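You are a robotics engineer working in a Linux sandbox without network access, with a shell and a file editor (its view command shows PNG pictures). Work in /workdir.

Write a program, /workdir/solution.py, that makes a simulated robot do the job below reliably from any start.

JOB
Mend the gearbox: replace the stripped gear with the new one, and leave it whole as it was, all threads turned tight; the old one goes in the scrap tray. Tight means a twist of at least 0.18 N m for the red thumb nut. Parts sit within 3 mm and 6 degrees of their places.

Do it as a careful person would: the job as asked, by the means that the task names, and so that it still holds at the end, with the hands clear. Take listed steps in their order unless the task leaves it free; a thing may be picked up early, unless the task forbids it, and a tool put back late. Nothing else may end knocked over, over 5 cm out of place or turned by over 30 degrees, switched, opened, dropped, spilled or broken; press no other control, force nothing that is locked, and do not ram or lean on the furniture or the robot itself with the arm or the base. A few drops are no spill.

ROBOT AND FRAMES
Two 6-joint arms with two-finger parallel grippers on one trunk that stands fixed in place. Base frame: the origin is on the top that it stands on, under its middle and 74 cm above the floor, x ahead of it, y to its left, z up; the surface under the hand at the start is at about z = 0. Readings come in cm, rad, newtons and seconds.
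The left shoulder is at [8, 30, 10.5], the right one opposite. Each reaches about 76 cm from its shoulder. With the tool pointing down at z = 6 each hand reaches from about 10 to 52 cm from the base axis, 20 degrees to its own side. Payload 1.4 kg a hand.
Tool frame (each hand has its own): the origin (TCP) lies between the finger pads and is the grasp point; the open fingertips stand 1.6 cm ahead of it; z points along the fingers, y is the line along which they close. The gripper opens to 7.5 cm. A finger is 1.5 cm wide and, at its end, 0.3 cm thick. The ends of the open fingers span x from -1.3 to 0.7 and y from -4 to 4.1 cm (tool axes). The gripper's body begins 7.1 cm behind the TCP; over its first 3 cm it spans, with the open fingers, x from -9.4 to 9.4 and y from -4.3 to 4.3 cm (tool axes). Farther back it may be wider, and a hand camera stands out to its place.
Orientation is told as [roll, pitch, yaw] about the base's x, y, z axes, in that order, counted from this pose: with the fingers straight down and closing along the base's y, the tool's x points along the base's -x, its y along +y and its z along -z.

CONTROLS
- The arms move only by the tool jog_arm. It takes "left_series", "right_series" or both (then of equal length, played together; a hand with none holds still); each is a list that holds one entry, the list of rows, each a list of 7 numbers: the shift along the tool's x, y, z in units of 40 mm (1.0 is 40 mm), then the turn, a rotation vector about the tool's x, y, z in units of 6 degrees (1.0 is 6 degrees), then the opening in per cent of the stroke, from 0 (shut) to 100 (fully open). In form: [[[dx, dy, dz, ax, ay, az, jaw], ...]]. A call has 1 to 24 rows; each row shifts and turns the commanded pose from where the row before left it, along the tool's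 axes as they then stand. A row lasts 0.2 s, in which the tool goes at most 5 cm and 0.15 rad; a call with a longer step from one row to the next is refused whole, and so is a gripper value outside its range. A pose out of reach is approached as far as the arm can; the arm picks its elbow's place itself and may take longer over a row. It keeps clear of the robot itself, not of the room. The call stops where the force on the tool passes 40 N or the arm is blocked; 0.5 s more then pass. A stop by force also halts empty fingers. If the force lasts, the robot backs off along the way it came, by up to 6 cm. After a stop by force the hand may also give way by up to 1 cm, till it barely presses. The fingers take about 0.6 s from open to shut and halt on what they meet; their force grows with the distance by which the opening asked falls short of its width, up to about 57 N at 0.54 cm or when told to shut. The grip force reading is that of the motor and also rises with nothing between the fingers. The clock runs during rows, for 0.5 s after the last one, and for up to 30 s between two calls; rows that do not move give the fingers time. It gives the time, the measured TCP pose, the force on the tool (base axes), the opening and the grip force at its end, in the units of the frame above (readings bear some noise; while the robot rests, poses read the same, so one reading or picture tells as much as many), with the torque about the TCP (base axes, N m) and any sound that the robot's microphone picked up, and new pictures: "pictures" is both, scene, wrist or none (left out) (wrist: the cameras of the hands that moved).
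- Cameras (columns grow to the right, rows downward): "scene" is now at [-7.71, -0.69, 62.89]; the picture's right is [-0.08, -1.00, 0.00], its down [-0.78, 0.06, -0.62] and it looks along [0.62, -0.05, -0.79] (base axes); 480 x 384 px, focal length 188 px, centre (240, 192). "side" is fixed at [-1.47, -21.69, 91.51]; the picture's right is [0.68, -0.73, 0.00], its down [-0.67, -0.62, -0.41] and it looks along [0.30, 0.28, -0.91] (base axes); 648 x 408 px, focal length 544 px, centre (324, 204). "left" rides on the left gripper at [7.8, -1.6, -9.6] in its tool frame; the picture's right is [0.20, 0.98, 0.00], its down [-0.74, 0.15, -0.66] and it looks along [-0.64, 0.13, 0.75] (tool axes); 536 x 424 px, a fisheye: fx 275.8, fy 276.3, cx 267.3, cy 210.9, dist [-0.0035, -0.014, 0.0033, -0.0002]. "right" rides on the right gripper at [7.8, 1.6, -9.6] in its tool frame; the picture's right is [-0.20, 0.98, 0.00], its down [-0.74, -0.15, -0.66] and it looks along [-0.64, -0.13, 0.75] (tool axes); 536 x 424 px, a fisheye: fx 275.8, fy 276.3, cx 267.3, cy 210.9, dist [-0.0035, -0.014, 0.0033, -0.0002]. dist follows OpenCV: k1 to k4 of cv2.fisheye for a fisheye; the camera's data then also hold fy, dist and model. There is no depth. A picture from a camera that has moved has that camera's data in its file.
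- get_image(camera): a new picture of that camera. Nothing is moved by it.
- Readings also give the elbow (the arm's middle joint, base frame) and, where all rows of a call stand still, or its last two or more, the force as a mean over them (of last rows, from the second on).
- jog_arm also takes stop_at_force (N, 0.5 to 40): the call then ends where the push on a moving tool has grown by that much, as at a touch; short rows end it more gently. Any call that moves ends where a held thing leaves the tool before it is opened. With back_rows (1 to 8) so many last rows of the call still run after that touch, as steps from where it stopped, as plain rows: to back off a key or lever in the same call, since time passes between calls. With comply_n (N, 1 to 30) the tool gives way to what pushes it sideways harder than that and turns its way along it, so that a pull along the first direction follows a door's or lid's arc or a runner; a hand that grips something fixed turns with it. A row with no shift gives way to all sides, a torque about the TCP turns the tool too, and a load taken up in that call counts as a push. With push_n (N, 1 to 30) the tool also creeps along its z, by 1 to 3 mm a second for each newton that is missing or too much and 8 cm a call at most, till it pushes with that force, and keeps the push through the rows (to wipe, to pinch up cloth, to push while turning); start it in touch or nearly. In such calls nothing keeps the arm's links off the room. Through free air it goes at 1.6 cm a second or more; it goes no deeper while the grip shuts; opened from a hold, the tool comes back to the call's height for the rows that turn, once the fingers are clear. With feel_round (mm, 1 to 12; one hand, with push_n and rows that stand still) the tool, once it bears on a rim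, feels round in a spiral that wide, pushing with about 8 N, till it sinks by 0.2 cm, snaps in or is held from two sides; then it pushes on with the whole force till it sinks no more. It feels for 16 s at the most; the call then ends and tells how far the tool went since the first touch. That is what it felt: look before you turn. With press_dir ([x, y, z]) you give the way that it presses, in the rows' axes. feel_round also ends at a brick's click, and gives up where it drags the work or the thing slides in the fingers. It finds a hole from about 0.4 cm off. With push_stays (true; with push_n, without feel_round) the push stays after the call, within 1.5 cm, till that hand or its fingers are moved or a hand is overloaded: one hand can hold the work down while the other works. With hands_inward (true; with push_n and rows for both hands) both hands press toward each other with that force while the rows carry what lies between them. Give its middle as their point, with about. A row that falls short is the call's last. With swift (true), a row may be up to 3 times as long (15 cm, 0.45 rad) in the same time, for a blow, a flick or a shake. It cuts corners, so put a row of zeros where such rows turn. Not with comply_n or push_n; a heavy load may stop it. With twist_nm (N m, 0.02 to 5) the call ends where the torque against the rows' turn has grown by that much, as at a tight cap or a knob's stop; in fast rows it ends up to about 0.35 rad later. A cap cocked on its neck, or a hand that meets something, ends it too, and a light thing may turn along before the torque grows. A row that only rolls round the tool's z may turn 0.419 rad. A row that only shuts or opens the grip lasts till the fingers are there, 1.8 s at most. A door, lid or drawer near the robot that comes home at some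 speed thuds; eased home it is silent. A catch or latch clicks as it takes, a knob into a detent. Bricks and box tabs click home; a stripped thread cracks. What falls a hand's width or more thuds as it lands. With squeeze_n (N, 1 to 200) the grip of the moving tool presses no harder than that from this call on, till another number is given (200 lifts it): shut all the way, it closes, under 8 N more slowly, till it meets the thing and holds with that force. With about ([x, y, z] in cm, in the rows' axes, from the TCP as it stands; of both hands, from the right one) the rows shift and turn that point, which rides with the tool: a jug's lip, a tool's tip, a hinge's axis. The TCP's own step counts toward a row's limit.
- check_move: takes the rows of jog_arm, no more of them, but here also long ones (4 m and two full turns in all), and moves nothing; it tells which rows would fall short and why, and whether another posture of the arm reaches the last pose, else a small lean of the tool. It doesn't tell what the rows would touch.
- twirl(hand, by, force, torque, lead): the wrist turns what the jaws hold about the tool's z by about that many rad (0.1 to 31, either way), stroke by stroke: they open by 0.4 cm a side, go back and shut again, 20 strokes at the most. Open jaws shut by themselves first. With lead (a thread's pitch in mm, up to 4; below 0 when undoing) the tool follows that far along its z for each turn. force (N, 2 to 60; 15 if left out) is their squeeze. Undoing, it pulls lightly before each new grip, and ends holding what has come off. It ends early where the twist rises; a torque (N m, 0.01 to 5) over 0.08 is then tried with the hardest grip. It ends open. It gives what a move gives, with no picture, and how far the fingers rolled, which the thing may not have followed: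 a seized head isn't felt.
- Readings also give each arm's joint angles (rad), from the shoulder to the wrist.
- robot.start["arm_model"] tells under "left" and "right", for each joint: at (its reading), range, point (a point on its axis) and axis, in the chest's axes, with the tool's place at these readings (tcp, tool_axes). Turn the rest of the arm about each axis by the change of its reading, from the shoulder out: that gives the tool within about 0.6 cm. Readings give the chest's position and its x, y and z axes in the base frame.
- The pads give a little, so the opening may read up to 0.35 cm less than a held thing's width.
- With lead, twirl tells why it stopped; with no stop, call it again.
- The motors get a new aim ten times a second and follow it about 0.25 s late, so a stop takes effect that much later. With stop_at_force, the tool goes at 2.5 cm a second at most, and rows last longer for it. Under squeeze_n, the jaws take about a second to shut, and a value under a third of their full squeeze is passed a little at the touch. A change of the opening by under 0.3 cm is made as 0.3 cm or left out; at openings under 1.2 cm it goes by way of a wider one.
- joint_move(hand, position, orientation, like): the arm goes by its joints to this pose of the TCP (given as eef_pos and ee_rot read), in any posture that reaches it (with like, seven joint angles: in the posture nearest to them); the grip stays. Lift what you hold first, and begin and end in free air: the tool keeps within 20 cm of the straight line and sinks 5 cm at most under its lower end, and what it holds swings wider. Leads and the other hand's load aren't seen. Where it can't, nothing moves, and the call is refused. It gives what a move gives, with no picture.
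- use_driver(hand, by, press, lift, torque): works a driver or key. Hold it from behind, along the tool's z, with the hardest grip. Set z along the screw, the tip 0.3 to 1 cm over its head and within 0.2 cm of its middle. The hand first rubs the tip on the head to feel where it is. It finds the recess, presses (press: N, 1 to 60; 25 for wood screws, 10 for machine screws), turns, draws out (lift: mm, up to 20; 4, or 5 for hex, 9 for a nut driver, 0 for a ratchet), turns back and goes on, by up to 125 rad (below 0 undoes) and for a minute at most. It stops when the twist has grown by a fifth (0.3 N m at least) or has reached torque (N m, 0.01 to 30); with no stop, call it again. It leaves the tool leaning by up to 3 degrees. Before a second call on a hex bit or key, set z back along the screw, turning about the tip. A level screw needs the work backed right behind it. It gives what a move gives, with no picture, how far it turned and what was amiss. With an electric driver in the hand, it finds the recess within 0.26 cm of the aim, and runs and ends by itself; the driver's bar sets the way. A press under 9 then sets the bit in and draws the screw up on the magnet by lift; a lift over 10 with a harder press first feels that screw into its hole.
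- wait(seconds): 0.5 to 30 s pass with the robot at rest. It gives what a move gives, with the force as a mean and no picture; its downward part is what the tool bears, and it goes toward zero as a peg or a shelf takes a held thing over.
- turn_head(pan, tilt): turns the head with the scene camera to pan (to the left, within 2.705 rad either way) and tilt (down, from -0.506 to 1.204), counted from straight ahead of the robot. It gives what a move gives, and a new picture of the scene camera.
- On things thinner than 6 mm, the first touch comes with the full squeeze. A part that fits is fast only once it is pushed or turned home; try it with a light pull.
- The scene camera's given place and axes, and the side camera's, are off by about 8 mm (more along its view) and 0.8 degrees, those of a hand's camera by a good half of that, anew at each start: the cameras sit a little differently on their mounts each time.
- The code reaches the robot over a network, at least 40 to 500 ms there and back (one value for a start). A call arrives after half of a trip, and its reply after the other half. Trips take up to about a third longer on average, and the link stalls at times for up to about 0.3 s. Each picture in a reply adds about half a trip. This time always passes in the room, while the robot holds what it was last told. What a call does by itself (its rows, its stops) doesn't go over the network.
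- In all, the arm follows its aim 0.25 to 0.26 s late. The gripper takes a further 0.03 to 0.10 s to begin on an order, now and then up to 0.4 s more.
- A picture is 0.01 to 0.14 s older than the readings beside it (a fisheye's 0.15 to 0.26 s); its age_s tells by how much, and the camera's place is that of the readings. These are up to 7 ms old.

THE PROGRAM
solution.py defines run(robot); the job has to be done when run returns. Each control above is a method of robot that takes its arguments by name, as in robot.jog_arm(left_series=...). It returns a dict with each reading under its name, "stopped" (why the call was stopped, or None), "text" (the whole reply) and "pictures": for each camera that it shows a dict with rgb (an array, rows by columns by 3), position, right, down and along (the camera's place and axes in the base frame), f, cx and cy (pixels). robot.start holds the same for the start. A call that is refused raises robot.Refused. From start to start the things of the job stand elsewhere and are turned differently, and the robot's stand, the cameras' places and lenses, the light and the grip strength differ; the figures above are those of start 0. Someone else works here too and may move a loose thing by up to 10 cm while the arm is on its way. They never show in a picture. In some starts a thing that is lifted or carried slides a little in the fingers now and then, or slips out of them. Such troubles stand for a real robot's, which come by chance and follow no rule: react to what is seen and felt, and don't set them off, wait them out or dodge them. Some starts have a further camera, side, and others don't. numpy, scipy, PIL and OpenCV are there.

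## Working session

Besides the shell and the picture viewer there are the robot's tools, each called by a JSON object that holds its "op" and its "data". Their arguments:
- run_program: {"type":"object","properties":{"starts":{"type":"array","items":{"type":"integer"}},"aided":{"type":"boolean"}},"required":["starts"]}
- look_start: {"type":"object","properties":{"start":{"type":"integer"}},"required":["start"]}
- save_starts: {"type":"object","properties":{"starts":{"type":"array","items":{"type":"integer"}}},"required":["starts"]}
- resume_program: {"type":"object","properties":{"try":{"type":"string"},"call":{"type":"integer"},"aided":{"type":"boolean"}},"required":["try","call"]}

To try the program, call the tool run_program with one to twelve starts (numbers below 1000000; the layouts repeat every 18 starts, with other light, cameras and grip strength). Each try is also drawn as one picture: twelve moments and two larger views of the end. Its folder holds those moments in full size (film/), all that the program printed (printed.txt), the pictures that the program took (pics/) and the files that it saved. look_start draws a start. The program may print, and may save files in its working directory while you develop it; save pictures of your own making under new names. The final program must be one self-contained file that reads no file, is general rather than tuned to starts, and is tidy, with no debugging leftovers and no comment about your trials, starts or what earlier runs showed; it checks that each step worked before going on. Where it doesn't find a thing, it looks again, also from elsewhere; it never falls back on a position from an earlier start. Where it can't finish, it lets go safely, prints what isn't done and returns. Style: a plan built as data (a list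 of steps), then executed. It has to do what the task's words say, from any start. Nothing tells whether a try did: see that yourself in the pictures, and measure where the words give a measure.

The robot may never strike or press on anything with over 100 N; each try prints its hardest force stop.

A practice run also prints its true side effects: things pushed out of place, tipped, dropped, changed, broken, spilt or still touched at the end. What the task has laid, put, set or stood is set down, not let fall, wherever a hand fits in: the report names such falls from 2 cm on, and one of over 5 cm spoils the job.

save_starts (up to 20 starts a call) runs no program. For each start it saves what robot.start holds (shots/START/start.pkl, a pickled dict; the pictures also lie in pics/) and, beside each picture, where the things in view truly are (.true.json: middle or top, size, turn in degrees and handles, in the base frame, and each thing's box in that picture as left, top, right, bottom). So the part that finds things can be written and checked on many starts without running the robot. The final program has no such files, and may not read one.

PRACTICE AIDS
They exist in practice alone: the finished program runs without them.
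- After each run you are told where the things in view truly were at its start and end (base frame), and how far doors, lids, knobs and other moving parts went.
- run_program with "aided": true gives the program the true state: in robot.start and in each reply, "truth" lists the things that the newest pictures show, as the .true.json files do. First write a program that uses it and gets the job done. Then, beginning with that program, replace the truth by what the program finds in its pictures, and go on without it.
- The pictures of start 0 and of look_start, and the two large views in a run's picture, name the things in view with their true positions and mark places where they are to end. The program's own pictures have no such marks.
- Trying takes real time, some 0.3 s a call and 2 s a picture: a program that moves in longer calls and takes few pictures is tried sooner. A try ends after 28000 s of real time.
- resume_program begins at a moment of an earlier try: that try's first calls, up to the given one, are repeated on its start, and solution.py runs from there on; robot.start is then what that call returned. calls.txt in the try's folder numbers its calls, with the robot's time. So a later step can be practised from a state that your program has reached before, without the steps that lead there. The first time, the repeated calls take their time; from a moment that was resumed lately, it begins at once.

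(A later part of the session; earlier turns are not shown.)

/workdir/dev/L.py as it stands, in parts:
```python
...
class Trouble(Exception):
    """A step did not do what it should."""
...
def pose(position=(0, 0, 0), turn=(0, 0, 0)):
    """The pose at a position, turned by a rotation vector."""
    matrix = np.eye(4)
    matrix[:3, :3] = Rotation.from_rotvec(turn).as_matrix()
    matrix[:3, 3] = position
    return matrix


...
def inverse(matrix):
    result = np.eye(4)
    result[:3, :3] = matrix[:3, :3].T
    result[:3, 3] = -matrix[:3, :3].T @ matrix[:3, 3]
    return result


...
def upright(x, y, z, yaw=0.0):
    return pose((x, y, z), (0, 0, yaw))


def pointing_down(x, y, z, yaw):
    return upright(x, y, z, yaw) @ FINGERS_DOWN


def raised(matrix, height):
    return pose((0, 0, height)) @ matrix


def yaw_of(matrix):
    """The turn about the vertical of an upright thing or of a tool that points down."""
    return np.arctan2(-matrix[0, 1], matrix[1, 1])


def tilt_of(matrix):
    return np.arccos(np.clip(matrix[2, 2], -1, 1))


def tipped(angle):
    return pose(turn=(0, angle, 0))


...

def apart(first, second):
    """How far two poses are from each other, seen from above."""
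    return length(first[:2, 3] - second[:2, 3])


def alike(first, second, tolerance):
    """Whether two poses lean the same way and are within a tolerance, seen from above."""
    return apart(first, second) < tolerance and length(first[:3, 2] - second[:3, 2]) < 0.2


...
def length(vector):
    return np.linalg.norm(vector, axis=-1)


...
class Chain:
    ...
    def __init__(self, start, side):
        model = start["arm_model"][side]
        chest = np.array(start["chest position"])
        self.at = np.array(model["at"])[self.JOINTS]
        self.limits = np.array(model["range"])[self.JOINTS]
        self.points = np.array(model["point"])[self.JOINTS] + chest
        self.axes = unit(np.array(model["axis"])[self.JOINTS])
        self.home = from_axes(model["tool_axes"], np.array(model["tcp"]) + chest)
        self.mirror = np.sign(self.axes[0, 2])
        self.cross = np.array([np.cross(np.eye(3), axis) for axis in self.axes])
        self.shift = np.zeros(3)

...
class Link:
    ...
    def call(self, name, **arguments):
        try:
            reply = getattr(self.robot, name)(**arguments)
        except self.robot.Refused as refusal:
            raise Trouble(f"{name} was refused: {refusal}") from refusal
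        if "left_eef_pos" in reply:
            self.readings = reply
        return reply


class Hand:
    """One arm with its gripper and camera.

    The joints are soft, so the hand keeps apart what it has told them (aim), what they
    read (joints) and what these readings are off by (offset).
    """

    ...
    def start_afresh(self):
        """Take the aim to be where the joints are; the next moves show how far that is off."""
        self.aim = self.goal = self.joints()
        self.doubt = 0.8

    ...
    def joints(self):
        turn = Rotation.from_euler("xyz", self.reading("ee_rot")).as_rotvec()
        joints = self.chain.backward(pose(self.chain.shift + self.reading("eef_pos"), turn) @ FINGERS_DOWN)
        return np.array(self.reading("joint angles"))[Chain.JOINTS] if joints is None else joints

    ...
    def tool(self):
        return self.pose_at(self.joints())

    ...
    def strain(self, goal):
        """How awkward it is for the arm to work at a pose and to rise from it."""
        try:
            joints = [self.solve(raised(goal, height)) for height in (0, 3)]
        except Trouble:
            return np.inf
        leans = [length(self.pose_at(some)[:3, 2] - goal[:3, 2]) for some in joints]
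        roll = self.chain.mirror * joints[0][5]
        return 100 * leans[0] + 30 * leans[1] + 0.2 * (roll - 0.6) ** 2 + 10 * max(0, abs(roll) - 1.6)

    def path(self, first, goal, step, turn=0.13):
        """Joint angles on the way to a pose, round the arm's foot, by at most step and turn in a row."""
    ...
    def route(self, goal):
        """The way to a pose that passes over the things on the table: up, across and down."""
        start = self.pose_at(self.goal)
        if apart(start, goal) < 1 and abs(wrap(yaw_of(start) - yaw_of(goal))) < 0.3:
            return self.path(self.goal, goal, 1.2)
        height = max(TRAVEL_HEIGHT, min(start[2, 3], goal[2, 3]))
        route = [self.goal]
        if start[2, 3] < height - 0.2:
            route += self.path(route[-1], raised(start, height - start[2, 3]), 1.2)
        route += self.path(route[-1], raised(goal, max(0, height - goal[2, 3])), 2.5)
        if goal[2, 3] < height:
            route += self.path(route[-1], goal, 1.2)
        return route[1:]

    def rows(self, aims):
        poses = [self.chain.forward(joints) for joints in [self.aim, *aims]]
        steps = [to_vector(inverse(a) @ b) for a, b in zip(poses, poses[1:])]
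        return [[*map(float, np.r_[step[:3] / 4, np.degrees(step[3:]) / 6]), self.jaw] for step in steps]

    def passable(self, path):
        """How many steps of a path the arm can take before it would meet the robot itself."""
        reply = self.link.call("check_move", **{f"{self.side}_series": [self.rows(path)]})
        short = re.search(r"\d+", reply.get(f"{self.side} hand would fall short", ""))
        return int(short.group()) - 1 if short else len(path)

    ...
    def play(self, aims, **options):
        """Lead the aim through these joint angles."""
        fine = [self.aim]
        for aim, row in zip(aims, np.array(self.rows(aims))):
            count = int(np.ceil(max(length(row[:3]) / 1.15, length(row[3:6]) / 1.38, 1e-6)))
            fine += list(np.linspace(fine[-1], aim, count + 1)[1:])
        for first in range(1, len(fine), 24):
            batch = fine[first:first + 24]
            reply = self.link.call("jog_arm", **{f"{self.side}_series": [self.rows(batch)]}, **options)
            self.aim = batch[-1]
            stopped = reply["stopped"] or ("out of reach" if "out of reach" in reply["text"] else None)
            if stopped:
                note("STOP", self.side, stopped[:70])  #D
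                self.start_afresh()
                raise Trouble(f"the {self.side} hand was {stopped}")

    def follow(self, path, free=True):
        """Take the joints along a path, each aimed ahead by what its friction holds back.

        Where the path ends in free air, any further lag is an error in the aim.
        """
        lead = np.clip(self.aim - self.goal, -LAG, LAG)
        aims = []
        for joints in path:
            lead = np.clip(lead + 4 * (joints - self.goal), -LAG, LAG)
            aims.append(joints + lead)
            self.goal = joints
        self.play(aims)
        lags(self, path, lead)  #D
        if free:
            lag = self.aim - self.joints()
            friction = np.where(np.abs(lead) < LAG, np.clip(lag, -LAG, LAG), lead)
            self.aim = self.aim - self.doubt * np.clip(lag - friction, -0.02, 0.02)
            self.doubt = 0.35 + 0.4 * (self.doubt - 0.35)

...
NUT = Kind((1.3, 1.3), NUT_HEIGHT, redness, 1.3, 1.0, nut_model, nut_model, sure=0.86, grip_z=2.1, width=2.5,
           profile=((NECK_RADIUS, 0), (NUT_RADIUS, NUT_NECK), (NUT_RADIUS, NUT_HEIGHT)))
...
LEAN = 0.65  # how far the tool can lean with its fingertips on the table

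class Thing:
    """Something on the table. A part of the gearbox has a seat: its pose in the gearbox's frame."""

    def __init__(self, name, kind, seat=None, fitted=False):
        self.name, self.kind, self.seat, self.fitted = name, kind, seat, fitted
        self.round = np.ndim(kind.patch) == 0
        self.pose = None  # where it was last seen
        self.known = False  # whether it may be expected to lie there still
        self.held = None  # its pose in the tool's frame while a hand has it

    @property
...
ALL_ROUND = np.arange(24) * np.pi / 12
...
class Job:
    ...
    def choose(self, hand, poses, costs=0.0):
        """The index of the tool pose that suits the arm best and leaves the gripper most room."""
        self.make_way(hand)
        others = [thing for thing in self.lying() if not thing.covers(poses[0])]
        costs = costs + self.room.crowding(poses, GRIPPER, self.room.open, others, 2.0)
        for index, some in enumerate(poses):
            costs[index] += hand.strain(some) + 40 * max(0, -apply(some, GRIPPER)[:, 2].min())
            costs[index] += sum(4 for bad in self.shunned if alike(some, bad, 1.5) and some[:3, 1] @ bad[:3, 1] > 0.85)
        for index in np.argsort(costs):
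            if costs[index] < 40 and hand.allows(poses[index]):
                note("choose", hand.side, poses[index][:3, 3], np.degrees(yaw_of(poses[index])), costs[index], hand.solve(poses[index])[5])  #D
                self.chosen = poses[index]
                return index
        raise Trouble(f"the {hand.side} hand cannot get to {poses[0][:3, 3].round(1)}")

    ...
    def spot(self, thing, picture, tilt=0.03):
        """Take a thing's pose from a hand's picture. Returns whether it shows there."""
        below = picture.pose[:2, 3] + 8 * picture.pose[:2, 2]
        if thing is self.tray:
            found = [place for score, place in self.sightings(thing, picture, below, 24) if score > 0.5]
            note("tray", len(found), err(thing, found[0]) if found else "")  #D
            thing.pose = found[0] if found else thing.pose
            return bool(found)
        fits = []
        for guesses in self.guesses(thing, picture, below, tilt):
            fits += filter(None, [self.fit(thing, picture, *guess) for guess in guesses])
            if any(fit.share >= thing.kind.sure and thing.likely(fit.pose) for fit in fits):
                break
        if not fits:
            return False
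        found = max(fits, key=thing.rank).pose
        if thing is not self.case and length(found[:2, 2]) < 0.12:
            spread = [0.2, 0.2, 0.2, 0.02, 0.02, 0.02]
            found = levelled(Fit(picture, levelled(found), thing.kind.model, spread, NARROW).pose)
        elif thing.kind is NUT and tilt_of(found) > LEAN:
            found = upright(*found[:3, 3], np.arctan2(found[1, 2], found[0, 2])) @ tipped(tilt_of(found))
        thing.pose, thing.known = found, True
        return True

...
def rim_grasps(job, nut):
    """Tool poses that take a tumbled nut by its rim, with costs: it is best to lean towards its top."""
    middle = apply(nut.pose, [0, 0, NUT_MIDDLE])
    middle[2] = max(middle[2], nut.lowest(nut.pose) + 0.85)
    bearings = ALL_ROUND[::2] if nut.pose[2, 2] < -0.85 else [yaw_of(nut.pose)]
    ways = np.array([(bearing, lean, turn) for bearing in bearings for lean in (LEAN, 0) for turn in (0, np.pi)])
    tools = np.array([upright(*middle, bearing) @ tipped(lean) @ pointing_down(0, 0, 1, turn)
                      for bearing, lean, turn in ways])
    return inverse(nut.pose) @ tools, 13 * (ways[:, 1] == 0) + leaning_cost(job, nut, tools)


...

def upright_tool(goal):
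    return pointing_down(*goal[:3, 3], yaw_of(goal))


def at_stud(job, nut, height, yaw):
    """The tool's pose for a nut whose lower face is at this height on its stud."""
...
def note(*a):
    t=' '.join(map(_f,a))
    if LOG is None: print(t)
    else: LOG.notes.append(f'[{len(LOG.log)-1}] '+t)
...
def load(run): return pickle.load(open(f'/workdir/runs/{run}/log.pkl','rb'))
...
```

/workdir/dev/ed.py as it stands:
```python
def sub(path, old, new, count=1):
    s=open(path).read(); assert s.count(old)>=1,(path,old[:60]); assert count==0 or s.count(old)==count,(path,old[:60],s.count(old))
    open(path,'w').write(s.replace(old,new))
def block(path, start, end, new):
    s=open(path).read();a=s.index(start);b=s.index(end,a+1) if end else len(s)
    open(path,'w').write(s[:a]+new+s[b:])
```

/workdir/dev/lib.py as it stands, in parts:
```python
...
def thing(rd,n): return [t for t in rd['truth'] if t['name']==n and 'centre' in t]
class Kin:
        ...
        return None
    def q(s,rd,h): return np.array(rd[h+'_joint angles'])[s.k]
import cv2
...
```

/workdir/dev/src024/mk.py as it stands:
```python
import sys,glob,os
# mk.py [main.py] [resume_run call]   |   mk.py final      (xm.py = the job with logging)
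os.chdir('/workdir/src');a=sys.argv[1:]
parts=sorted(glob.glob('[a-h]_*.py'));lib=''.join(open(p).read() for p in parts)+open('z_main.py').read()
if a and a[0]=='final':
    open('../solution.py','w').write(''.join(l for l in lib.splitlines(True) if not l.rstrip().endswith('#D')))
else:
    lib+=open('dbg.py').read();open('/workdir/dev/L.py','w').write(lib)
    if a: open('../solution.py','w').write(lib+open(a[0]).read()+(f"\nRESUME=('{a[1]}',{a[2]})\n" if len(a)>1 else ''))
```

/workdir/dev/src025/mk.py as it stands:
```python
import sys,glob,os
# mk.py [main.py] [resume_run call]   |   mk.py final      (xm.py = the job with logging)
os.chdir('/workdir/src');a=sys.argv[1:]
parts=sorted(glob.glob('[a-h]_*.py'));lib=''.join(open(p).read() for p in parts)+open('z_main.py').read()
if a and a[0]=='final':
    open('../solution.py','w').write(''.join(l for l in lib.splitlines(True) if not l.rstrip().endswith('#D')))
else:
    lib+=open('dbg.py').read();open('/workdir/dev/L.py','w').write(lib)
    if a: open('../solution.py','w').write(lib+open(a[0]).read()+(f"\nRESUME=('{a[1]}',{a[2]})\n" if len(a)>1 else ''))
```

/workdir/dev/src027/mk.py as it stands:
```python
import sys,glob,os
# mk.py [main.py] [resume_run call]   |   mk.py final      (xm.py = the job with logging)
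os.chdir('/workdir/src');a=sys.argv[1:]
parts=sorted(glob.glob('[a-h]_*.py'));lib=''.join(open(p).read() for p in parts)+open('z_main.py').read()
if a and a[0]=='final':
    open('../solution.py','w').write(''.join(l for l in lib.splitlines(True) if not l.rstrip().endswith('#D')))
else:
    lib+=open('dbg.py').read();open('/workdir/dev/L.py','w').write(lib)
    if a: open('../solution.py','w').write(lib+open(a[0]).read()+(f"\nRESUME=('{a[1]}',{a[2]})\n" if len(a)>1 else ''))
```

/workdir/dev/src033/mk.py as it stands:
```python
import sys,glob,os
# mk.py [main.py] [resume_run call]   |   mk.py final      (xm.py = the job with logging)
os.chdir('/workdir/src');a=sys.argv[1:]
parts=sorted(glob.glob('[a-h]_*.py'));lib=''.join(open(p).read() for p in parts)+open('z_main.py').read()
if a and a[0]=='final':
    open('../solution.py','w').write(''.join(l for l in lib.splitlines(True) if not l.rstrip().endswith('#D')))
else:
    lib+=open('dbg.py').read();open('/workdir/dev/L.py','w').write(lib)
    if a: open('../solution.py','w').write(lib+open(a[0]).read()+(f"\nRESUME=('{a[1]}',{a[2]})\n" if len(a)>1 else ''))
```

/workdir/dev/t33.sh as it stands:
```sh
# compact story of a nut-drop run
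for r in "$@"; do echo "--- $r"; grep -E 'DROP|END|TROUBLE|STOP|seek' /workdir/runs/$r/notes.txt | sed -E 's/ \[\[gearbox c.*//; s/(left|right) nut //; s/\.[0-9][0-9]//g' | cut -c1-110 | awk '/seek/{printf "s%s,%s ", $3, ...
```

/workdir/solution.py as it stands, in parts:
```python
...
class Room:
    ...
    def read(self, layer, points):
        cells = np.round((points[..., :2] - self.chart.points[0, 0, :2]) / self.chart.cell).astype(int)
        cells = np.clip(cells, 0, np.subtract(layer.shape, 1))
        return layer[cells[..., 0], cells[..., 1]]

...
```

{"op": "run_program", "data": {"starts": [7,14], "aided": true}}

```text
start 7: the program ran to its end; ended at 812 s after 513 calls; force stops 0; side effects: none; picture: runs/034_start7/film.png
truly, at the start (base frame, cm): gearbox case middle [21.0, -4.6, 3.2], turned -115.0 degrees; small gear middle [23.0, -0.2, 3.9], turned -115.0 degrees; large gear middle [19.5, -7.9, 3.9], turned -115.0 degrees; new gear middle [23.1, -25.5, 1.6], turned -79.0 degrees; gearbox cover middle [21.0, -4.6, 6.4], turned -115.0 degrees; red thumb nut middle [24.6, 3.0, 6.4], turned -115.0 degrees; red thumb nut middle [17.5, -12.2, 6.4], turned -115.0 degrees; stripped gear middle [21.6, -3.6, 3.9], turned -107.0 degrees; scrap tray top [27.4, 19.6, 0.4], turned -101.0 degrees; blue spares tray middle [27.3, -31.3, 0.5], turned -87.0 degrees; scrap tray middle [27.4, 19.6, 1.6], turned -101.0 degrees; green plug middle [26.0, 43.2, 0.7], turned 180.0 degrees; blue plug middle [20.7, 43.4, 0.7], turned -180.0 degrees; gearbox leaflet middle [55.2, 5.3, 13.3], turned -90.0 degrees; yellow plug middle [15.5, 43.2, 0.7], turned 180.0 degrees; shirt basket middle [34.0, -63.2, 4.0], turned 180.0 degrees
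truly, at the end (base frame, cm): gearbox case middle [21.0, -4.6, 3.2], turned -115.0 degrees; small gear middle [23.0, -0.2, 3.9], turned -115.0 degrees; large gear middle [19.5, -7.9, 3.9], turned -115.0 degrees; new gear middle [23.1, -25.5, 1.6], turned -79.0 degrees; gearbox cover middle [21.0, -4.6, 6.4], turned -115.0 degrees; red thumb nut middle [27.6, 7.9, 0.7], turned 90.0 degrees; red thumb nut middle [17.5, -12.2, 6.4], turned -115.0 degrees; stripped gear middle [21.6, -3.6, 3.9], turned -107.0 degrees; scrap tray top [27.4, 19.7, 0.4], turned -101.0 degrees; blue spares tray middle [27.3, -31.3, 0.5], turned -87.0 degrees; scrap tray middle [27.4, 19.7, 1.6], turned -101.0 degrees; green plug middle [26.0, 43.2, 0.7], turned 180.0 degrees; blue plug middle [20.7, 43.4, 0.7], turned -180.0 degrees; yellow plug middle [15.5, 43.2, 0.7], turned 180.0 degrees; shirt basket middle [34.0, -63.2, 4.0], turned 180.0 degrees; teal club t-shirt middle [33.1, -64.2, 3.9], its own corners (two of the hem, then the upper outer ends) [[41.2, -64.7, 0.6], [33.6, -66.5, 0.5], [31.5, -54.4, 0.5], [39.2, -71.5, 0.7]], the middle of its top edge [23.9, -58.9, 0.6], 17% lying open
Attempt 1 to recover failed: the left hand cannot reach [37.5 14.4  3.3].
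Attempt 1 to drop failed: the left hand was out of reach.
Attempt 1 to recover failed: the left hand cannot reach [26.   8.8  3.6].
Attempt 2 to recover failed: the left hand cannot reach [25.8  8.5  3.5].
Attempt 3 to recover failed: the left hand cannot reach [26.   8.7  3.5].
Attempt 4 to recover failed: the left hand cannot reach [25.7  8.6  3.5].
Attempt 5 to recover failed: the left hand cannot reach [25.8  8.6  3.6].
Attempt 6 to recover failed: the fingers do not get down beside the left nut.
Attempt 7 to recover failed: the fingers do not get down beside the left nut.
Attempt 8 to recover failed: the left hand cannot reach [25.9  8.9  3.5].

start 14: the program crashed; ended at 588 s after 404 calls; force stops 1, the hardest at 40 N; side effects: none; picture: runs/034_start14/film.png
truly, at the start (base frame, cm): gearbox case middle [21.9, -6.7, 3.2], turned -95.0 degrees; small gear middle [22.3, -1.9, 3.9], turned -95.0 degrees; large gear middle [21.6, -10.4, 3.9], turned -95.0 degrees; new gear middle [25.3, -27.5, 1.6], turned -78.0 degrees; gearbox cover middle [21.9, -6.7, 6.4], turned -95.0 degrees; red thumb nut middle [22.6, 1.7, 6.4], turned -95.0 degrees; red thumb nut middle [21.2, -15.1, 6.4], turned -95.0 degrees; stripped gear middle [22.1, -5.6, 3.9], turned -86.0 degrees; scrap tray top [26.9, 19.5, 0.4], turned -78.0 degrees; blue spares tray middle [29.7, -33.2, 0.5], turned -86.0 degrees; scrap tray middle [26.9, 19.5, 1.6], turned -78.0 degrees; green plug middle [26.0, 43.2, 0.7], turned 180.0 degrees; gearbox leaflet middle [54.6, -10.1, 13.3], turned -84.0 degrees; blue plug middle [20.7, 43.4, 0.7], turned -180.0 degrees; shirt basket middle [34.0, -63.2, 4.0], turned 180.0 degrees; teal club t-shirt middle [33.1, -64.2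, 3.9], its own corners (two of the hem, then the upper outer ends) [[41.2, -64.7, 0.6], [33.6, -66.5, 0.5], [31.5, -54.4, 0.5], [39.2, -71.5, 0.7]], the middle of its top edge [23.9, -58.9, 0.6], 17% lying open
truly, at the end (base frame, cm): 
Attempt 1 to recover failed: the left hand cannot reach [37.3 21.8  3.7].
Attempt 1 to recover failed: jog_arm was refused: row 1 steps farther than a row can; nothing moved.
Attempt 2 to recover failed: jog_arm was refused: row 1 steps farther than a row can; nothing moved.
Attempt 3 to recover failed: the fingers do not get down beside the left nut.
Attempt 4 to recover failed: the left hand was stopped in row 1 (left hand): the force on the tool passed its limit at 40 N (the readings are from after the stop); the commanded pose is now the measured one.
Attempt 5 to recover failed: the left hand was out of reach.
Attempt 6 to recover failed: the left hand was out of reach.
Attempt 7 to recover failed: the left hand was out of reach.
Attempt 8 to recover failed: the left hand was out of reach.
Traceback (most recent call last):
  File "solution.py", line 2033, in run
    ok=carry_out(job,Step('recover',set_aside,[name]));job.make_way();r.get_image(camera='scene');note('END',ok,where(part),tr('gearbox case','blue spares'))
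                                                       ~~~~~~~~~~~~^^
  File "solution.py", line 1115, in make_way
    self.rest(other)
    ~~~~~~~~~^^^^^^^
  File "solution.py", line 1109, in rest
    hand.travel(pointing_down(*hand.chain.position(20, 0, 13), 0))
    ~~~~~~~~~~~^^^^^^^^^^^^^^^^^^^^^^^^^^^^^^^^^^^^^^^^^^^^^^^^^^^
  File "solution.py", line 709, in travel
    self.follow(self.route(goal))
    ~~~~~~~~~~~^^^^^^^^^^^^^^^^^^
  File "solution.py", line 690, in follow
    self.play(aims)
    ~~~~~~~~~^^^^^^
  File "solution.py", line 677, in play
    raise Trouble(f"the {self.side} hand was {stopped}")
<run_path>.Trouble: the left hand was out of reach
```

```bash
cd /workdir; sh dev/t33.sh 034_start7 034_start14; grep -vE ' settle | fit ' runs/034_start14/notes.txt | tail -70 | cut -c1-220
```

```text
--- 034_start7
[132] DROP [24 11 6] 0 [[[27 10 1] 90]]
s[24,11 s[37,10 s[37,14 s[37,14 
[246] END True [[[13 13 0] 0]]
[266] DROP [20 11 4] 0 [[[37 11 1] 90]]
s[20,12 s[38,16 s[37,13 
[340] TROUBLE the left hand cannot reach [37.5 14.4  3.3]
s[37,14 
[370] END True [[[13 13 0] 0]]
[379] STOP left out of reach
[379] TROUBLE the left hand was out of reach
s[12,14 
[404] DROP [24 6 5] 0 [[[27 7 0] 0]]
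s[24,6 
[419] TROUBLE the left hand cannot reach [26.   8.8  3.6]
s[25,8 
[432] TROUBLE the left hand cannot reach [25.8  8.5  3.5]
s[25,8 
[441] TROUBLE the left hand cannot reach [26.   8.7  3.5]
s[26,8 
[453] TROUBLE the left hand cannot reach [25.7  8.6  3.5]
s[25,8 
[466] TROUBLE the left hand cannot reach [25.8  8.6  3.6]
s[25,8 
[484] TROUBLE the fingers do not get down beside the left nut
s[25,8 
[501] TROUBLE the fingers do not get down beside the left nut
s[25,8 
[511] TROUBLE the left hand cannot reach [25.9  8.9  3.5]
[513] END False [[[27 7 0] 0]]
--- 034_start14
[135] DROP [20 5 6] 0 [[[21 6 1] 90]]
s[20,5 s[40,23 s[36,21 s[37,21 
[235] TROUBLE the left hand cannot reach [37.3 21.8  3.7]
s[37,21 
[268] END True [[[15 11 0] 0]]
[290] DROP [20 15 6] 0 [[[16 14 0] 180]]
s[20,15 
[304] TROUBLE jog_arm was refused: row 1 steps farther than a row can; nothing moved
s[15,13 
[313] TROUBLE jog_arm was refused: row 1 steps farther than a row can; nothing moved
s[15,13 
[336] TROUBLE the fingers do not get down beside the left nut
s[15,13 
[359] STOP left stopped in row 1 (left hand): the force on the tool passed its limit a
[359] TROUBLE the left hand was stopped in row 1 (left hand): the force on the tool passed its limit at 40 N (
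s[15,13 
[371] STOP left out of reach
[371] TROUBLE the left hand was out of reach
s[15,13 
[381] STOP left out of reach
[381] TROUBLE the left hand was out of reach
s[15,13 
[391] STOP left out of reach
[391] TROUBLE the left hand was out of reach
s[15,13 
[401] STOP left out of reach
[401] TROUBLE the left hand was out of reach
[402] STOP left out of reach
[161] choose left [40.00 23.00 12.00] -90.00 0.08 -1.22
[166] choose left [40.02 22.59 1.73] -60.87 15.25 -0.73
[180] watch left nut [46/0.88 64/0.87 64/0.87] [-0.02 0.02 0.26 -0.52 2.38 0.01] e[-1.20 0.17 1.62] tilt92
[180] places left nut 745 [6.93]
[185] choose left [36.98 20.42 2.26] -90.52 4.04 -1.17
[188] watch left nut [61/0.81 60/0.81 60/0.81] [0.00 -0.00 -0.01 -0.04 -0.04 -0.00] e[-1.01 0.17 1.51] tilt86
[189] set down left nut -0.27 [0.10 0.30 0.60]
[192] seek left nut [36.90 21.04 1.04]
[193] choose left [36.90 21.04 12.00] -60.00 0.00 -0.65
[198] choose left [37.12 19.61 1.44] -90.00 7.06 -0.76
[212] watch left nut [37/0.71 43/0.87 43/0.87] [0.20 0.05 -0.13 -0.15 2.12 0.00] e[-0.90 0.44 1.85] tilt90
[212] places left nut 745 [6.93]
[217] choose left [36.95 21.47 2.18] -90.06 2.42 -1.48
[221] watch left nut [45/0.87 45/0.88 46/0.88] [0.02 0.00 -0.00 -0.00 -0.10 0.00] e[-0.98 -0.18 0.38] tilt21
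[222] set down left nut -0.28 [0.80 -0.20 1.50]
[225] seek left nut [37.07 21.17 0.04]
[226] choose left [37.07 21.17 12.00] -60.00 0.00 -0.65
[232] choose left [37.21 21.66 1.90] -51.01 0.00 -0.53
[235] TROUBLE the left hand cannot reach [37.3 21.8  3.7]
[235] == recover
[235] seek left nut [37.32 21.79 -0.24]
[236] choose left [37.32 21.79 12.00] -90.00 0.06 -1.16
[241] choose left [37.28 21.60 1.78] -95.78 0.08 -1.25
[256] watch left nut [57/0.85 58/0.95 59/1.00] [-0.11 0.01 0.01 0.01 -0.15 -0.00] e[-0.93 -0.37 -0.22]
[256] places left nut 745 [0.36]
[257] choose left [14.94 10.91 2.01] -120.00 0.01 -0.76
[261] watch left nut [57/0.85 56/0.84 56/0.84] [-0.03 -0.01 0.04 0.00 -0.09 -0.00] e[-0.88 -0.53 -0.27] tilt1
[262] set down left nut -0.23 [0.20 -0.60 4.00]
[268] END True [[[15.80 11.50 0.70] 0]] [[gearbox c [21.90 -6.70 3.20] -95.00 0] [blue spar [29.70 -33.20 0.50] -86.00 0]]
[268] == drop
[270] choose left [14.97 11.02 1.90] -119.88 0.01 -0.75
[284] watch left nut [58/1.00 58/1.00 58/1.00] [-0.00 -0.00 0.05 0.01 -0.08 -0.00] e[-0.83 -0.51 -0.15]
[290] DROP left nut [20.22 15.23 6.61] 0.63 [[[16.70 14.30 0.70] 180]]
[292] == recover
[292] seek left nut [20.22 15.24 0.00]
[293] choose left [20.22 15.24 12.00] -90.00 0.00 -0.60
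[298] choose left [15.75 13.06 1.23] -120.00 8.66 -0.46
[304] TROUBLE jog_arm was refused: row 1 steps farther than a row can; nothing moved
[304] == recover
[304] seek left nut [15.83 13.98 1.62]
[313] TROUBLE jog_arm was refused: row 1 steps farther than a row can; nothing moved
[313] == recover
[313] seek left nut [15.83 13.98 1.62]
[314] choose left [15.83 13.98 12.00] -90.00 0.01 -0.40
[320] choose left [15.35 13.67 1.25] 180.00 8.13 -1.16
[324] choose left [16.69 13.85 1.94] 20.07 8.90 0.72
[336] TROUBLE the fingers do not get down beside the left nut
[336] == recover
[336] seek left nut [15.65 13.92 1.33]
[337] choose left [15.65 13.92 12.00] -90.00 0.01 -0.39
[344] choose left [16.04 14.30 1.35] -90.00 8.87 -0.70
[359] STOP left stopped in row 1 (left hand): the force on the tool passed its limit a
[359] TROUBLE the left hand was stopped in row 1 (left hand): the force on the tool passed its limit at 40 N (the readings are from after the stop); the commanded pose is now the measured one
[359] == recover
[361] seek left nut [15.76 13.66 1.00]
[371] STOP left out of reach
[371] TROUBLE the left hand was out of reach
[371] == recover
[371] seek left nut [15.76 13.66 1.00]
[381] STOP left out of reach
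[381] TROUBLE the left hand was out of reach
[381] == recover
[381] seek left nut [15.76 13.66 1.00]
[391] STOP left out of reach
[391] TROUBLE the left hand was out of reach
[391] == recover
[391] seek left nut [15.76 13.66 1.00]
[401] STOP left out of reach
[401] TROUBLE the left hand was out of reach
[402] STOP left out of reach
```

View /workdir/runs/034_start14/film.png

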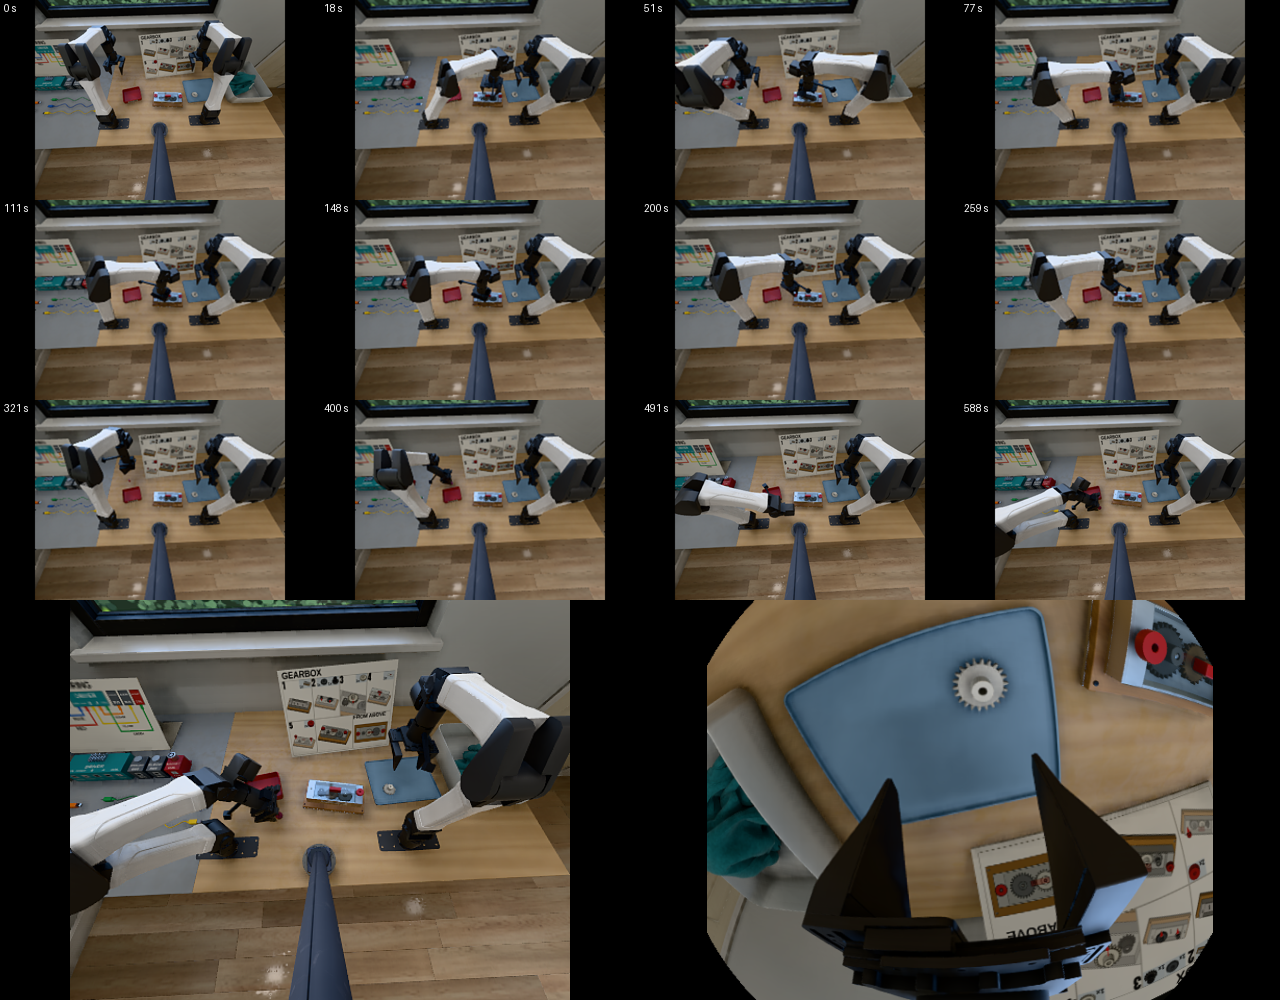

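```bash
cd /workdir/dev && cat > t36.py <<'E'
# joints and poses over calls: t36.py RUN first last side
from L import *
import sys
np.set_printoptions(precision=2,suppress=True,linewidth=200)
L=load(sys.argv[1]);s=sys.argv[4]
for i in range(int(sys.argv[2]),int(sys.argv[3])+1):
    n,k,o=L[i]
    if n=='jog_arm': print(i,len(k[s+'_series'][0]),np.array(o[s+'_eef_pos']),np.array(o[s+'_ee_rot']),np.array(o[s+'_joint angles'])[[0,1,3,4,5,6]],np.array(o[s+'_force']),o[s+'_width'],(o['stopped'] or '')[:30],[l[:150] for l in o['text'].split('\n') if 'reach' in l][:1])
    elif n=='check_move': print(i,'check',o['text'][:100].replace('\n',' '))
print(L[0][2]['arm_model'][s]['range'])
E
python3 t36.py 034_start14 293 372 left | cut -c1-280; grep -E '^\[(29[89]|30[0-4]|31[0-3])\]' ../runs/034_start14/notes.txt | grep -v ' fit ' | cut -c1-200
```

```text
293 check every row is in reach
294 20 [20.1  14.64 11.85] [ 0.01 -0.05 -1.52] [ 0.93 -0.15  1.99  1.26  1.55 -0.59] [ 0.2 -0.9 -0.7] 3.01  []
297 1 [20.13 14.65 11.89] [ 0.01 -0.05 -1.52] [ 0.93 -0.16  1.98  1.26  1.55 -0.59] [0.1 0.6 0. ] 3.99  []
298 check every row is in reach
299 12 [14.78 13.21 10.26] [ 0.05  0.58 -1.99] [ 1.47  0.22  1.91  1.5   1.89 -0.46] [0.3 0.4 0.7] 3.99  []
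302 9 [14.23 12.69  2.69] [ 0.04  0.59 -2.  ] [ 1.49  0.38  2.04  1.23  1.88 -0.44] [ 0.4 -1.1  0.2] 3.99  []
305 check left hand would fall short: row 1, 2, 3, 4, 5, 6, 7, 8, 9, 10 (row 1: the arm would meet the robot's
306 check left hand would fall short: row 1, 2, 3, 4, 5, 6, 7, 8, 9, 10 (row 1: the arm would meet the robot's
307 check left hand would fall short: row 1, 2, 3, 4, 5, 6, 7 (row 1: the arm would meet the robot's body; sho
308 check left hand would fall short: row 1, 2, 3, 4, 5, 6, 7, 8, 9, 10, 11 (row 1: the arm would meet the rob
309 check left hand would fall short: row 1, 2, 3, 4, 5, 6, 7, 8, 9, 10 (row 1: the arm would meet the robot's
310 check left hand would fall short: row 1, 2, 3, 4, 5, 6 (row 1: the arm would meet the robot's body; short 
311 check left hand would fall short: row 1, 2, 3, 4, 5, 6, 7, 8, 9, 10, 11, 12, 13 (row 1: the arm would meet
312 check left hand would fall short: row 1, 2, 3, 4, 5, 6, 7, 8, 9, 10 (row 1: the arm would meet the robot's
313 check left hand would fall short: row 1, 2, 3, 4, 5, 6, 7, 8, 9, 10 (row 1: the arm would meet the robot's
314 check every row is in reach
315 24 [20.45 16.64 12.49] [-0.03 -0.07 -1.02] [ 0.77 -0.18  1.98  1.28  1.53 -0.26] [ 0.9 -0.8  0.2] 3.99  []
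316 5 [15.35 13.22 12.26] [-0.01 -0.07 -1.51] [ 1.11 -0.21  2.01  1.28  1.53 -0.39] [ 0.5 -0.3  0.5] 3.99  []
319 1 [15.37 13.23 12.26] [-0.01 -0.07 -1.51] [ 1.11 -0.21  2.01  1.28  1.53 -0.4 ] [ 1.  -0.2  1.4] 3.99  []
320 check every row is in reach
321 19 [14.33 14.23 10.49] [ 0.08  0.58 -3.04] [ 1.85 -0.35  2.4   1.24  2.14 -1.17] [ 0.5 -0.1 -0.2] 3.99  []
324 check every row is in reach
325 24 [16.22 13.17 10.68] [-0.08  0.35 -0.9 ] [0.94 0.19 1.81 1.49 1.48 0.04] [-0.6 -0.5  0.3] 3.99  []
326 14 [17.36 13.71 11.  ] [-0.03  0.64  0.39] [0.43 0.12 2.02 1.44 1.1  0.72] [ 0.4  0.5 -0.5] 3.99  []
329 9 [17.95 14.28  3.74] [-0.04  0.66  0.41] [0.38 0.28 2.17 1.16 1.09 0.68] [ 0.3 -0.5  6.8] 3.99  []
332 2 [17.71 14.14  3.74] [-0.03  0.66  0.41] [0.39 0.28 2.18 1.16 1.09 0.69] [2.3 0.4 7.2] 3.99  []
333 2 [17.67 14.22  3.69] [-0.02  0.67  0.42] [0.39 0.29 2.18 1.16 1.09 0.69] [-0.1 -0.1  9.1] 3.99  []
334 2 [17.52 14.19  3.67] [-0.02  0.68  0.42] [0.39 0.29 2.18 1.17 1.08 0.69] [-0.8 -0.2 11.4] 3.99  []
335 6 [16.94 14.04  3.42] [-0.02  0.68  0.42] [0.4  0.28 2.21 1.14 1.07 0.7 ] [ 5.8  2.5 23.2] 3.99  []
336 6 [17.68 14.27  3.53] [-0.03  0.65  0.4 ] [0.39 0.28 2.18 1.15 1.1  0.69] [-0.5 -0.1 12.2] 3.99  []
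337 check every row is in reach
338 24 [16.11 13.89  9.34] [-0.08  0.06 -1.06] [ 0.96 -0.07  2.04  1.24  1.5  -0.09] [ 0.5 -0.6  0.7] 3.99  []
339 6 [15.33 13.82  9.56] [ 0.06 -0.03 -1.55] [ 1.17 -0.22  2.13  1.18  1.61 -0.38] [ 0.6 -0.6 -0.2] 3.99  []
342 1 [15.32 13.83  9.55] [ 0.06 -0.03 -1.55] [ 1.17 -0.22  2.13  1.18  1.61 -0.38] [ 0.5 -1.2  1.1] 3.99  []
343 check left hand would fall short: row 11, 12, 13, 14, 15 (row 11: the arm would meet the robot's body; sho
344 check every row is in reach
345 14 [16.31 14.58  9.74] [ 0.08 -0.67 -1.62] [ 0.74 -0.77  2.49  0.89  1.13 -0.73] [ 0.3 -1.9  0.3] 3.99  []
348 9 [16.53 15.74  2.45] [ 0.03 -0.68 -1.57] [ 0.63 -0.73  2.76  0.65  1.06 -0.81] [-3.5  8.1 18.6] 4.03  []
351 2 [16.5  15.58  2.7 ] [ 0.05 -0.69 -1.59] [ 0.64 -0.76  2.76  0.65  1.06 -0.8 ] [0.1 2.1 4.7] 3.99  []
352 2 [16.25 15.31  2.9 ] [ 0.04 -0.7  -1.59] [ 0.65 -0.76  2.76  0.65  1.05 -0.79] [-0.3  0.2  0.1] 3.99  []
353 2 [15.76 15.32  2.76] [-0.02 -0.7  -1.54] [ 0.64 -0.74  2.75  0.66  1.03 -0.77] [-1.  -0.3 -1.5] 3.99  []
354 6 [15.56 14.42  2.36] [-0.05 -0.69 -1.49] [ 0.7  -0.7   2.76  0.59  1.06 -0.67] [-1.5 10.5 15.7] 3.99  []
355 2 [15.57 14.4   2.38] [-0.04 -0.69 -1.5 ] [ 0.71 -0.7   2.76  0.59  1.07 -0.68] [-0.5 11.6 14.8] 3.99  []
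356 2 [15.56 14.38  2.38] [-0.04 -0.69 -1.5 ] [ 0.71 -0.71  2.76  0.59  1.07 -0.68] [ 0.2 12.8 18.6] 3.99  []
357 2 [15.56 14.4   2.36] [-0.04 -0.69 -1.51] [ 0.7  -0.71  2.77  0.59  1.06 -0.69] [-1.7 15.  24.7] 4.03  []
358 2 [15.52 14.39  2.36] [-0.05 -0.69 -1.49] [ 0.71 -0.71  2.77  0.59  1.07 -0.67] [ 0.3 16.3 25.5] 3.99  []
359 1 [16.05 13.88  2.6 ] [-0.03 -0.72 -1.5 ] [ 0.7  -0.7   2.77  0.55  1.06 -0.66] [ 1.1 -0.8  0.7] 3.39 stopped in row 1 (left hand):  []
360 1 [15.74 13.89  2.65] [-0.04 -0.72 -1.49] [ 0.71 -0.71  2.77  0.56  1.06 -0.66] [ 0.6 -0.1  0.3] 2.42  []
361 1 [15.41 14.05  2.61] [-0.06 -0.71 -1.48] [ 0.71 -0.71  2.76  0.58  1.05 -0.66] [0.2 0.7 0.9] 4.72  []
362 check left hand would fall short: row 4, 5, 6, 7, 8, 9, 10, 11, 12, 13, 14, 15, 16 (row 4: the arm would m
363 check left hand would fall short: row 4, 5, 6, 7, 8, 9, 10 (row 4: the arm would meet the robot's body; sh
364 check left hand would fall short: row 2, 3, 4, 5, 6, 7 (row 2: the arm would meet the robot's body; short 
365 check left hand would fall short: row 2, 3, 4, 5, 6, 7, 8, 9, 10, 11, 12, 13, 14, 15, 16 (row 2: the arm w
366 check left hand would fall short: row 3, 4, 5, 6, 7, 8, 9, 10, 11, 12, 13, 14, 15, 16, 17, 18 (row 3: the 
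367 check left hand would fall short: row 2, 3, 4, 5, 6, 7 (row 2: the arm would meet the robot's body; short 
368 check left hand would fall short: row 3, 4, 5, 6, 7, 8, 9, 10, 11, 12, 13, 14, 15, 16, 17, 18, 19, 20 (row
369 check left hand would fall short: row 2, 3, 4, 5, 6, 7, 8, 9, 10, 11, 12, 13 (row 2: the arm would meet th
370 check left hand would fall short: row 3, 4, 5, 6, 7, 8, 9, 10, 11, 12, 13, 14, 15 (row 3: the arm would me
371 24 [15.34 14.27  4.7 ] [-0.05 -0.71 -1.49] [ 0.71 -0.75  2.69  0.69  1.05 -0.66] [-0.2  0.4 -0.5] 4.72  ["left hand out of reach, approached as far as the arm can: row 3 (row 3: the arm would meet the robot's body; short by 0.3 cm and 0.0 rad)"]
372 check left hand would fall short: row 2, 3, 4, 5, 6, 7, 8, 9, 10, 11, 12, 13, 14, 15 (row 2: the arm would
[[-2.58309, 3.01942], [-1.53589, 2.05949], [0.0, 0.0], [0.03491, 3.05433], [-1.53589, 1.53589], [0.03491, 3.10669], [-2.05949, 2.05949]]
[298] choose left [15.75 13.06 1.23] -120.00 8.66 -0.46
[304] TROUBLE jog_arm was refused: row 1 steps farther than a row can; nothing moved
[304] == recover
[304] seek left nut [15.83 13.98 1.62]
[313] TROUBLE jog_arm was refused: row 1 steps farther than a row can; nothing moved
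[313] == recover
[313] seek left nut [15.83 13.98 1.62]
```

```bash
cd /workdir/dev && grep -E '^\[(37[0-9]|40[4-9]|41[0-9]|46[6-9]|47[0-9]|48[0-4])\]' ../runs/034_start7/notes.txt | grep -v ' fit ' | cut -c1-200; python3 t36.py 034_start7 370 381 left | cut -c1-280; python3 t36.py 034_start7 405 419 left | cut -c1-280
```

```text
[370] END True [[[13.90 13.50 0.70] 0]] [[gearbox c [21.00 -4.60 3.20] -115.00 0] [blue spar [27.30 -31.30 0.50] -87.00 0]]
[370] == drop
[372] choose left [11.95 14.02 1.87] -104.93 0.04 -0.51
[379] STOP left out of reach
[379] TROUBLE the left hand was out of reach
[379] == drop
[379] seek left nut [12.10 14.04 -0.22]
[404] DROP left nut [24.86 6.56 5.34] 0.65 [[[27.60 7.90 0.70] 0]]
[406] == recover
[406] seek left nut [24.83 6.61 0.00]
[407] choose left [24.83 6.61 12.00] -90.00 0.00 -0.58
[413] choose left [25.79 8.63 1.80] 42.47 3.87 1.44
[419] TROUBLE the left hand cannot reach [26.   8.8  3.6]
[419] == recover
[419] seek left nut [25.98 8.83 -0.33]
[466] TROUBLE the left hand cannot reach [25.8  8.6  3.6]
[466] == recover
[466] seek left nut [25.83 8.56 -0.34]
[467] choose left [25.83 8.56 12.00] -120.00 4.05 -1.12
[473] choose left [25.78 8.53 1.60] -159.80 6.35 -1.81
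[482] left settle 0.25 3 3 [-0.26 -0.16 -0.35]
[484] TROUBLE the fingers do not get down beside the left nut
[484] == recover
[484] seek left nut [25.56 8.65 -0.57]
371 1 [26.81 29.38 12.93] [-0.01 -0.02  0.04] [ 0.01 -0.1   1.9   1.32  1.55  0.04] [-0.9  0.2 -0.2] 3.95  []
372 check every row is in reach
373 17 [12.91 13.07 11.13] [ 0.   -0.04 -1.79] [ 1.28 -0.23  2.08  1.26  1.55 -0.5 ] [1.  0.1 0.4] 3.95  []
376 18 [13.58 12.6   3.74] [-0.04 -0.01 -0.05] [ 0.96 -0.2   2.36  0.95  1.56  0.92] [ 1.3 -1.1 -0.5] 3.95  []
379 23 [12.82 15.75  3.79] [-0.02 -0.04 -1.01] [ 1.09 -0.26  2.4   0.96  1.55  0.07] [-0.1 -4.2  1.2] 3.95  ["left hand out of reach, approached as far as the arm can: row 8 (row 8: the arm would meet the robot's body; short by 0.3 cm and 0.14 rad)"]
380 check every row is in reach
381 24 [12.89 13.49 12.03] [ 0.01 -0.03 -2.58] [ 1.39 -0.33  2.11  1.34  1.55 -1.2 ] [ 0.  -1.5 -0.2] 3.95  []
[[-2.58309, 3.01942], [-1.53589, 2.05949], [0.0, 0.0], [0.03491, 3.05433], [-1.53589, 1.53589], [0.03491, 3.10669], [-2.05949, 2.05949]]
405 1 [27.21  6.91  7.41] [0.02 0.67 1.31] [0.38 0.08 2.21 0.79 0.9  1.7 ] [-0.5 -1.   0.1] 0.0  []
406 1 [27.2   6.9   7.42] [0.02 0.67 1.31] [0.38 0.08 2.21 0.79 0.9  1.7 ] [ 0.  -0.3  1. ] 2.99  []
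407 check every row is in reach
408 24 [26.43  5.98 11.69] [-0.3   0.09 -0.31] [0.65 0.27 1.59 1.25 1.26 0.36] [-1.5  2.1 -1.7] 2.99  []
409 14 [26.    5.55 11.87] [-0.02 -0.04 -1.52] [ 0.94  0.28  1.52  1.31  1.54 -0.58] [ 1.6 -2.2  0.6] 2.99  []
412 1 [25.88  5.7  11.93] [-0.01 -0.04 -1.53] [ 0.95  0.28  1.53  1.31  1.54 -0.58] [-0.4  0.8 -0.7] 4.0  []
413 check every row is in reach
414 21 [27.55  7.36 11.42] [-0.04  0.02  0.78] [0.66 0.13 1.74 1.24 1.55 1.44] [ 1.  -1.2  0.2] 4.0  []
417 9 [27.97  7.55  4.  ] [-0.03  0.01  0.79] [0.65 0.2  1.96 0.96 1.55 1.44] [0.4 0.6 0.6] 4.0  []
[[-2.58309, 3.01942], [-1.53589, 2.05949], [0.0, 0.0], [0.03491, 3.05433], [-1.53589, 1.53589], [0.03491, 3.10669], [-2.05949, 2.05949]]
```

```bash
cd /workdir/dev && python3 - <<'E'
from ed import *
sub('../src/a_geo.py','''def raised(matrix, height):''','''def upright_tool(tool):
    return pointing_down(*tool[:3, 3], yaw_of(tool))


def raised(matrix, height):''')
sub('../src/g_steps.py','''def upright_tool(goal):
    return pointing_down(*goal[:3, 3], yaw_of(goal))


''','')
sub('../src/a_geo.py','''def apart(first, second):''','''def spun(matrix, yaw):
    """A pose turned about its own z axis so that it has this yaw."""
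    return matrix @ upright(0, 0, 0, yaw_of(inverse(matrix) @ upright(0, 0, 0, yaw)))


def apart(first, second):''')
sub('../src/a_geo.py','''    """Whether two poses lean the same way and are within a tolerance, seen from above."""
    return apart(first, second) < tolerance and length(first[:3, 2] - second[:3, 2]) < 0.2
''','''    """Whether two poses face and lean the same way and are within a tolerance, seen from above."""
    turned, leant = length((first - second)[:3, 1:3].T)
    return apart(first, second) < tolerance and turned < 0.55 and leant < 0.2
''')
sub('../src/f_job.py','''sum(4 for bad in self.shunned if alike(some, bad, 1.5) and some[:3, 1] @ bad[:3, 1] > 0.85)''','''sum(4 for bad in self.shunned if alike(some, bad, 1.5))''')
sub('../src/f_job.py','''        elif thing.kind is NUT and tilt_of(found) > LEAN:
            found = upright(*found[:3, 3], np.arctan2(found[1, 2], found[0, 2])) @ tipped(tilt_of(found))
''','''        if thing.round:
            found = spun(found, np.arctan2(found[1, 2], found[0, 2]) if on_side(found) else yaw_of(thing.pose))
''')
sub('../src/e_find.py','''

class Thing:''','''

def on_side(place):
    return abs(place[2, 2]) < np.cos(LEAN)


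class Thing:''')
sub('../src/g_steps.py','''ALL_ROUND[::2] if nut.pose[2, 2] < -0.85 else [yaw_of(nut.pose)]''','''[yaw_of(nut.pose)] if on_side(nut.pose) else ALL_ROUND[::2]''')
sub('../src/d_hand.py','''        if "left_eef_pos" in reply:
            self.readings = reply
        return reply
''','''        if "left_eef_pos" in reply:
            self.readings = reply
        return reply

    def jog(self, side, rows, options):
        reply = self.call("jog_arm", **{f"{side}_series": [rows]}, **options)
        stopped = reply["stopped"] or ("out of reach" if "out of reach" in reply["text"] else None)
        if stopped:
            note("STOP", side, stopped[:70])  #D
            raise Trouble(f"the {side} hand was {stopped}")
''')
block('../src/d_hand.py','''            reply = self.link.call("jog_arm", **{f"{self.side}_series"''','''    def follow(''','''            try:
                self.link.jog(self.side, self.rows(batch), options)
            except Trouble:
                self.start_afresh()
                raise
            self.aim = batch[-1]

''')
sub('../src/d_hand.py','''            route += self.path(route[-1], raised(start, height - start[2, 3]), 1.2)
''','''            attitude = start if self.load else upright_tool(start)
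            route += self.path(route[-1], raised(attitude, height - start[2, 3]), 1.2)
''')
sub('../src/d_hand.py','''        roll = self.chain.mirror * joints[0][5]
        return 100 * leans[0] + 30 * leans[1] + 0.2 * (roll - 0.6) ** 2 + 10 * max(0, abs(roll) - 1.6)
''','''        roll, elbow = self.chain.mirror * joints[0][5], joints[0][2]
        cramp = 10 * max(0, abs(roll) - 1.6) + 100 * max(0, elbow - 2.55)
        return 100 * leans[0] + 30 * leans[1] + 0.2 * (roll - 0.6) ** 2 + cramp
''')
E
cd /workdir && python3 src/mk.py && cd dev && python3 - <<'E'
from L import *
import glob
np.set_printoptions(precision=2,suppress=True,linewidth=200)
for P in (upright(1,2,3,1.),upright(1,2,3,2.)@tipped(np.pi),upright(0,0,0,.5)@tipped(1.5)@upright(0,0,0,2),upright(0,0,0,.5)@tipped(.3)@upright(0,0,0,2)):
    Q=spun(P,.5);print(yaw_of(Q),np.abs(Q[:3,2:]-P[:3,2:]).max(),Q[2,1])
# elbow angles in the ordinary runs
E=[]
for d in glob.glob('/workdir/runs/02[49]_start*'):
    try: Lg=pickle.load(open(d+'/log.pkl','rb'))
    except Exception as e: continue
    e=[o[s+'_joint angles'][3] for n,k,o in Lg for s in ('left','right') if 'left_eef_pos' in o];print(d[-12:],max(e))
E
```

```text
0.5 2.220446049250313e-16 0.0
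0.5000000000000001 0.0 1.2215790425101873e-16
0.5 2.220446049250313e-16 9.622789261307308e-17
0.5 0.0 4.4151815066549785e-18
/029_start12 2.679
s/029_start8 2.594
s/029_start5 2.752
```

```bash
cd /workdir && python3 src/mk.py xw.py && python3 -c "import ast;ast.parse(open('solution.py').read())"
```

```text
(no output)
```

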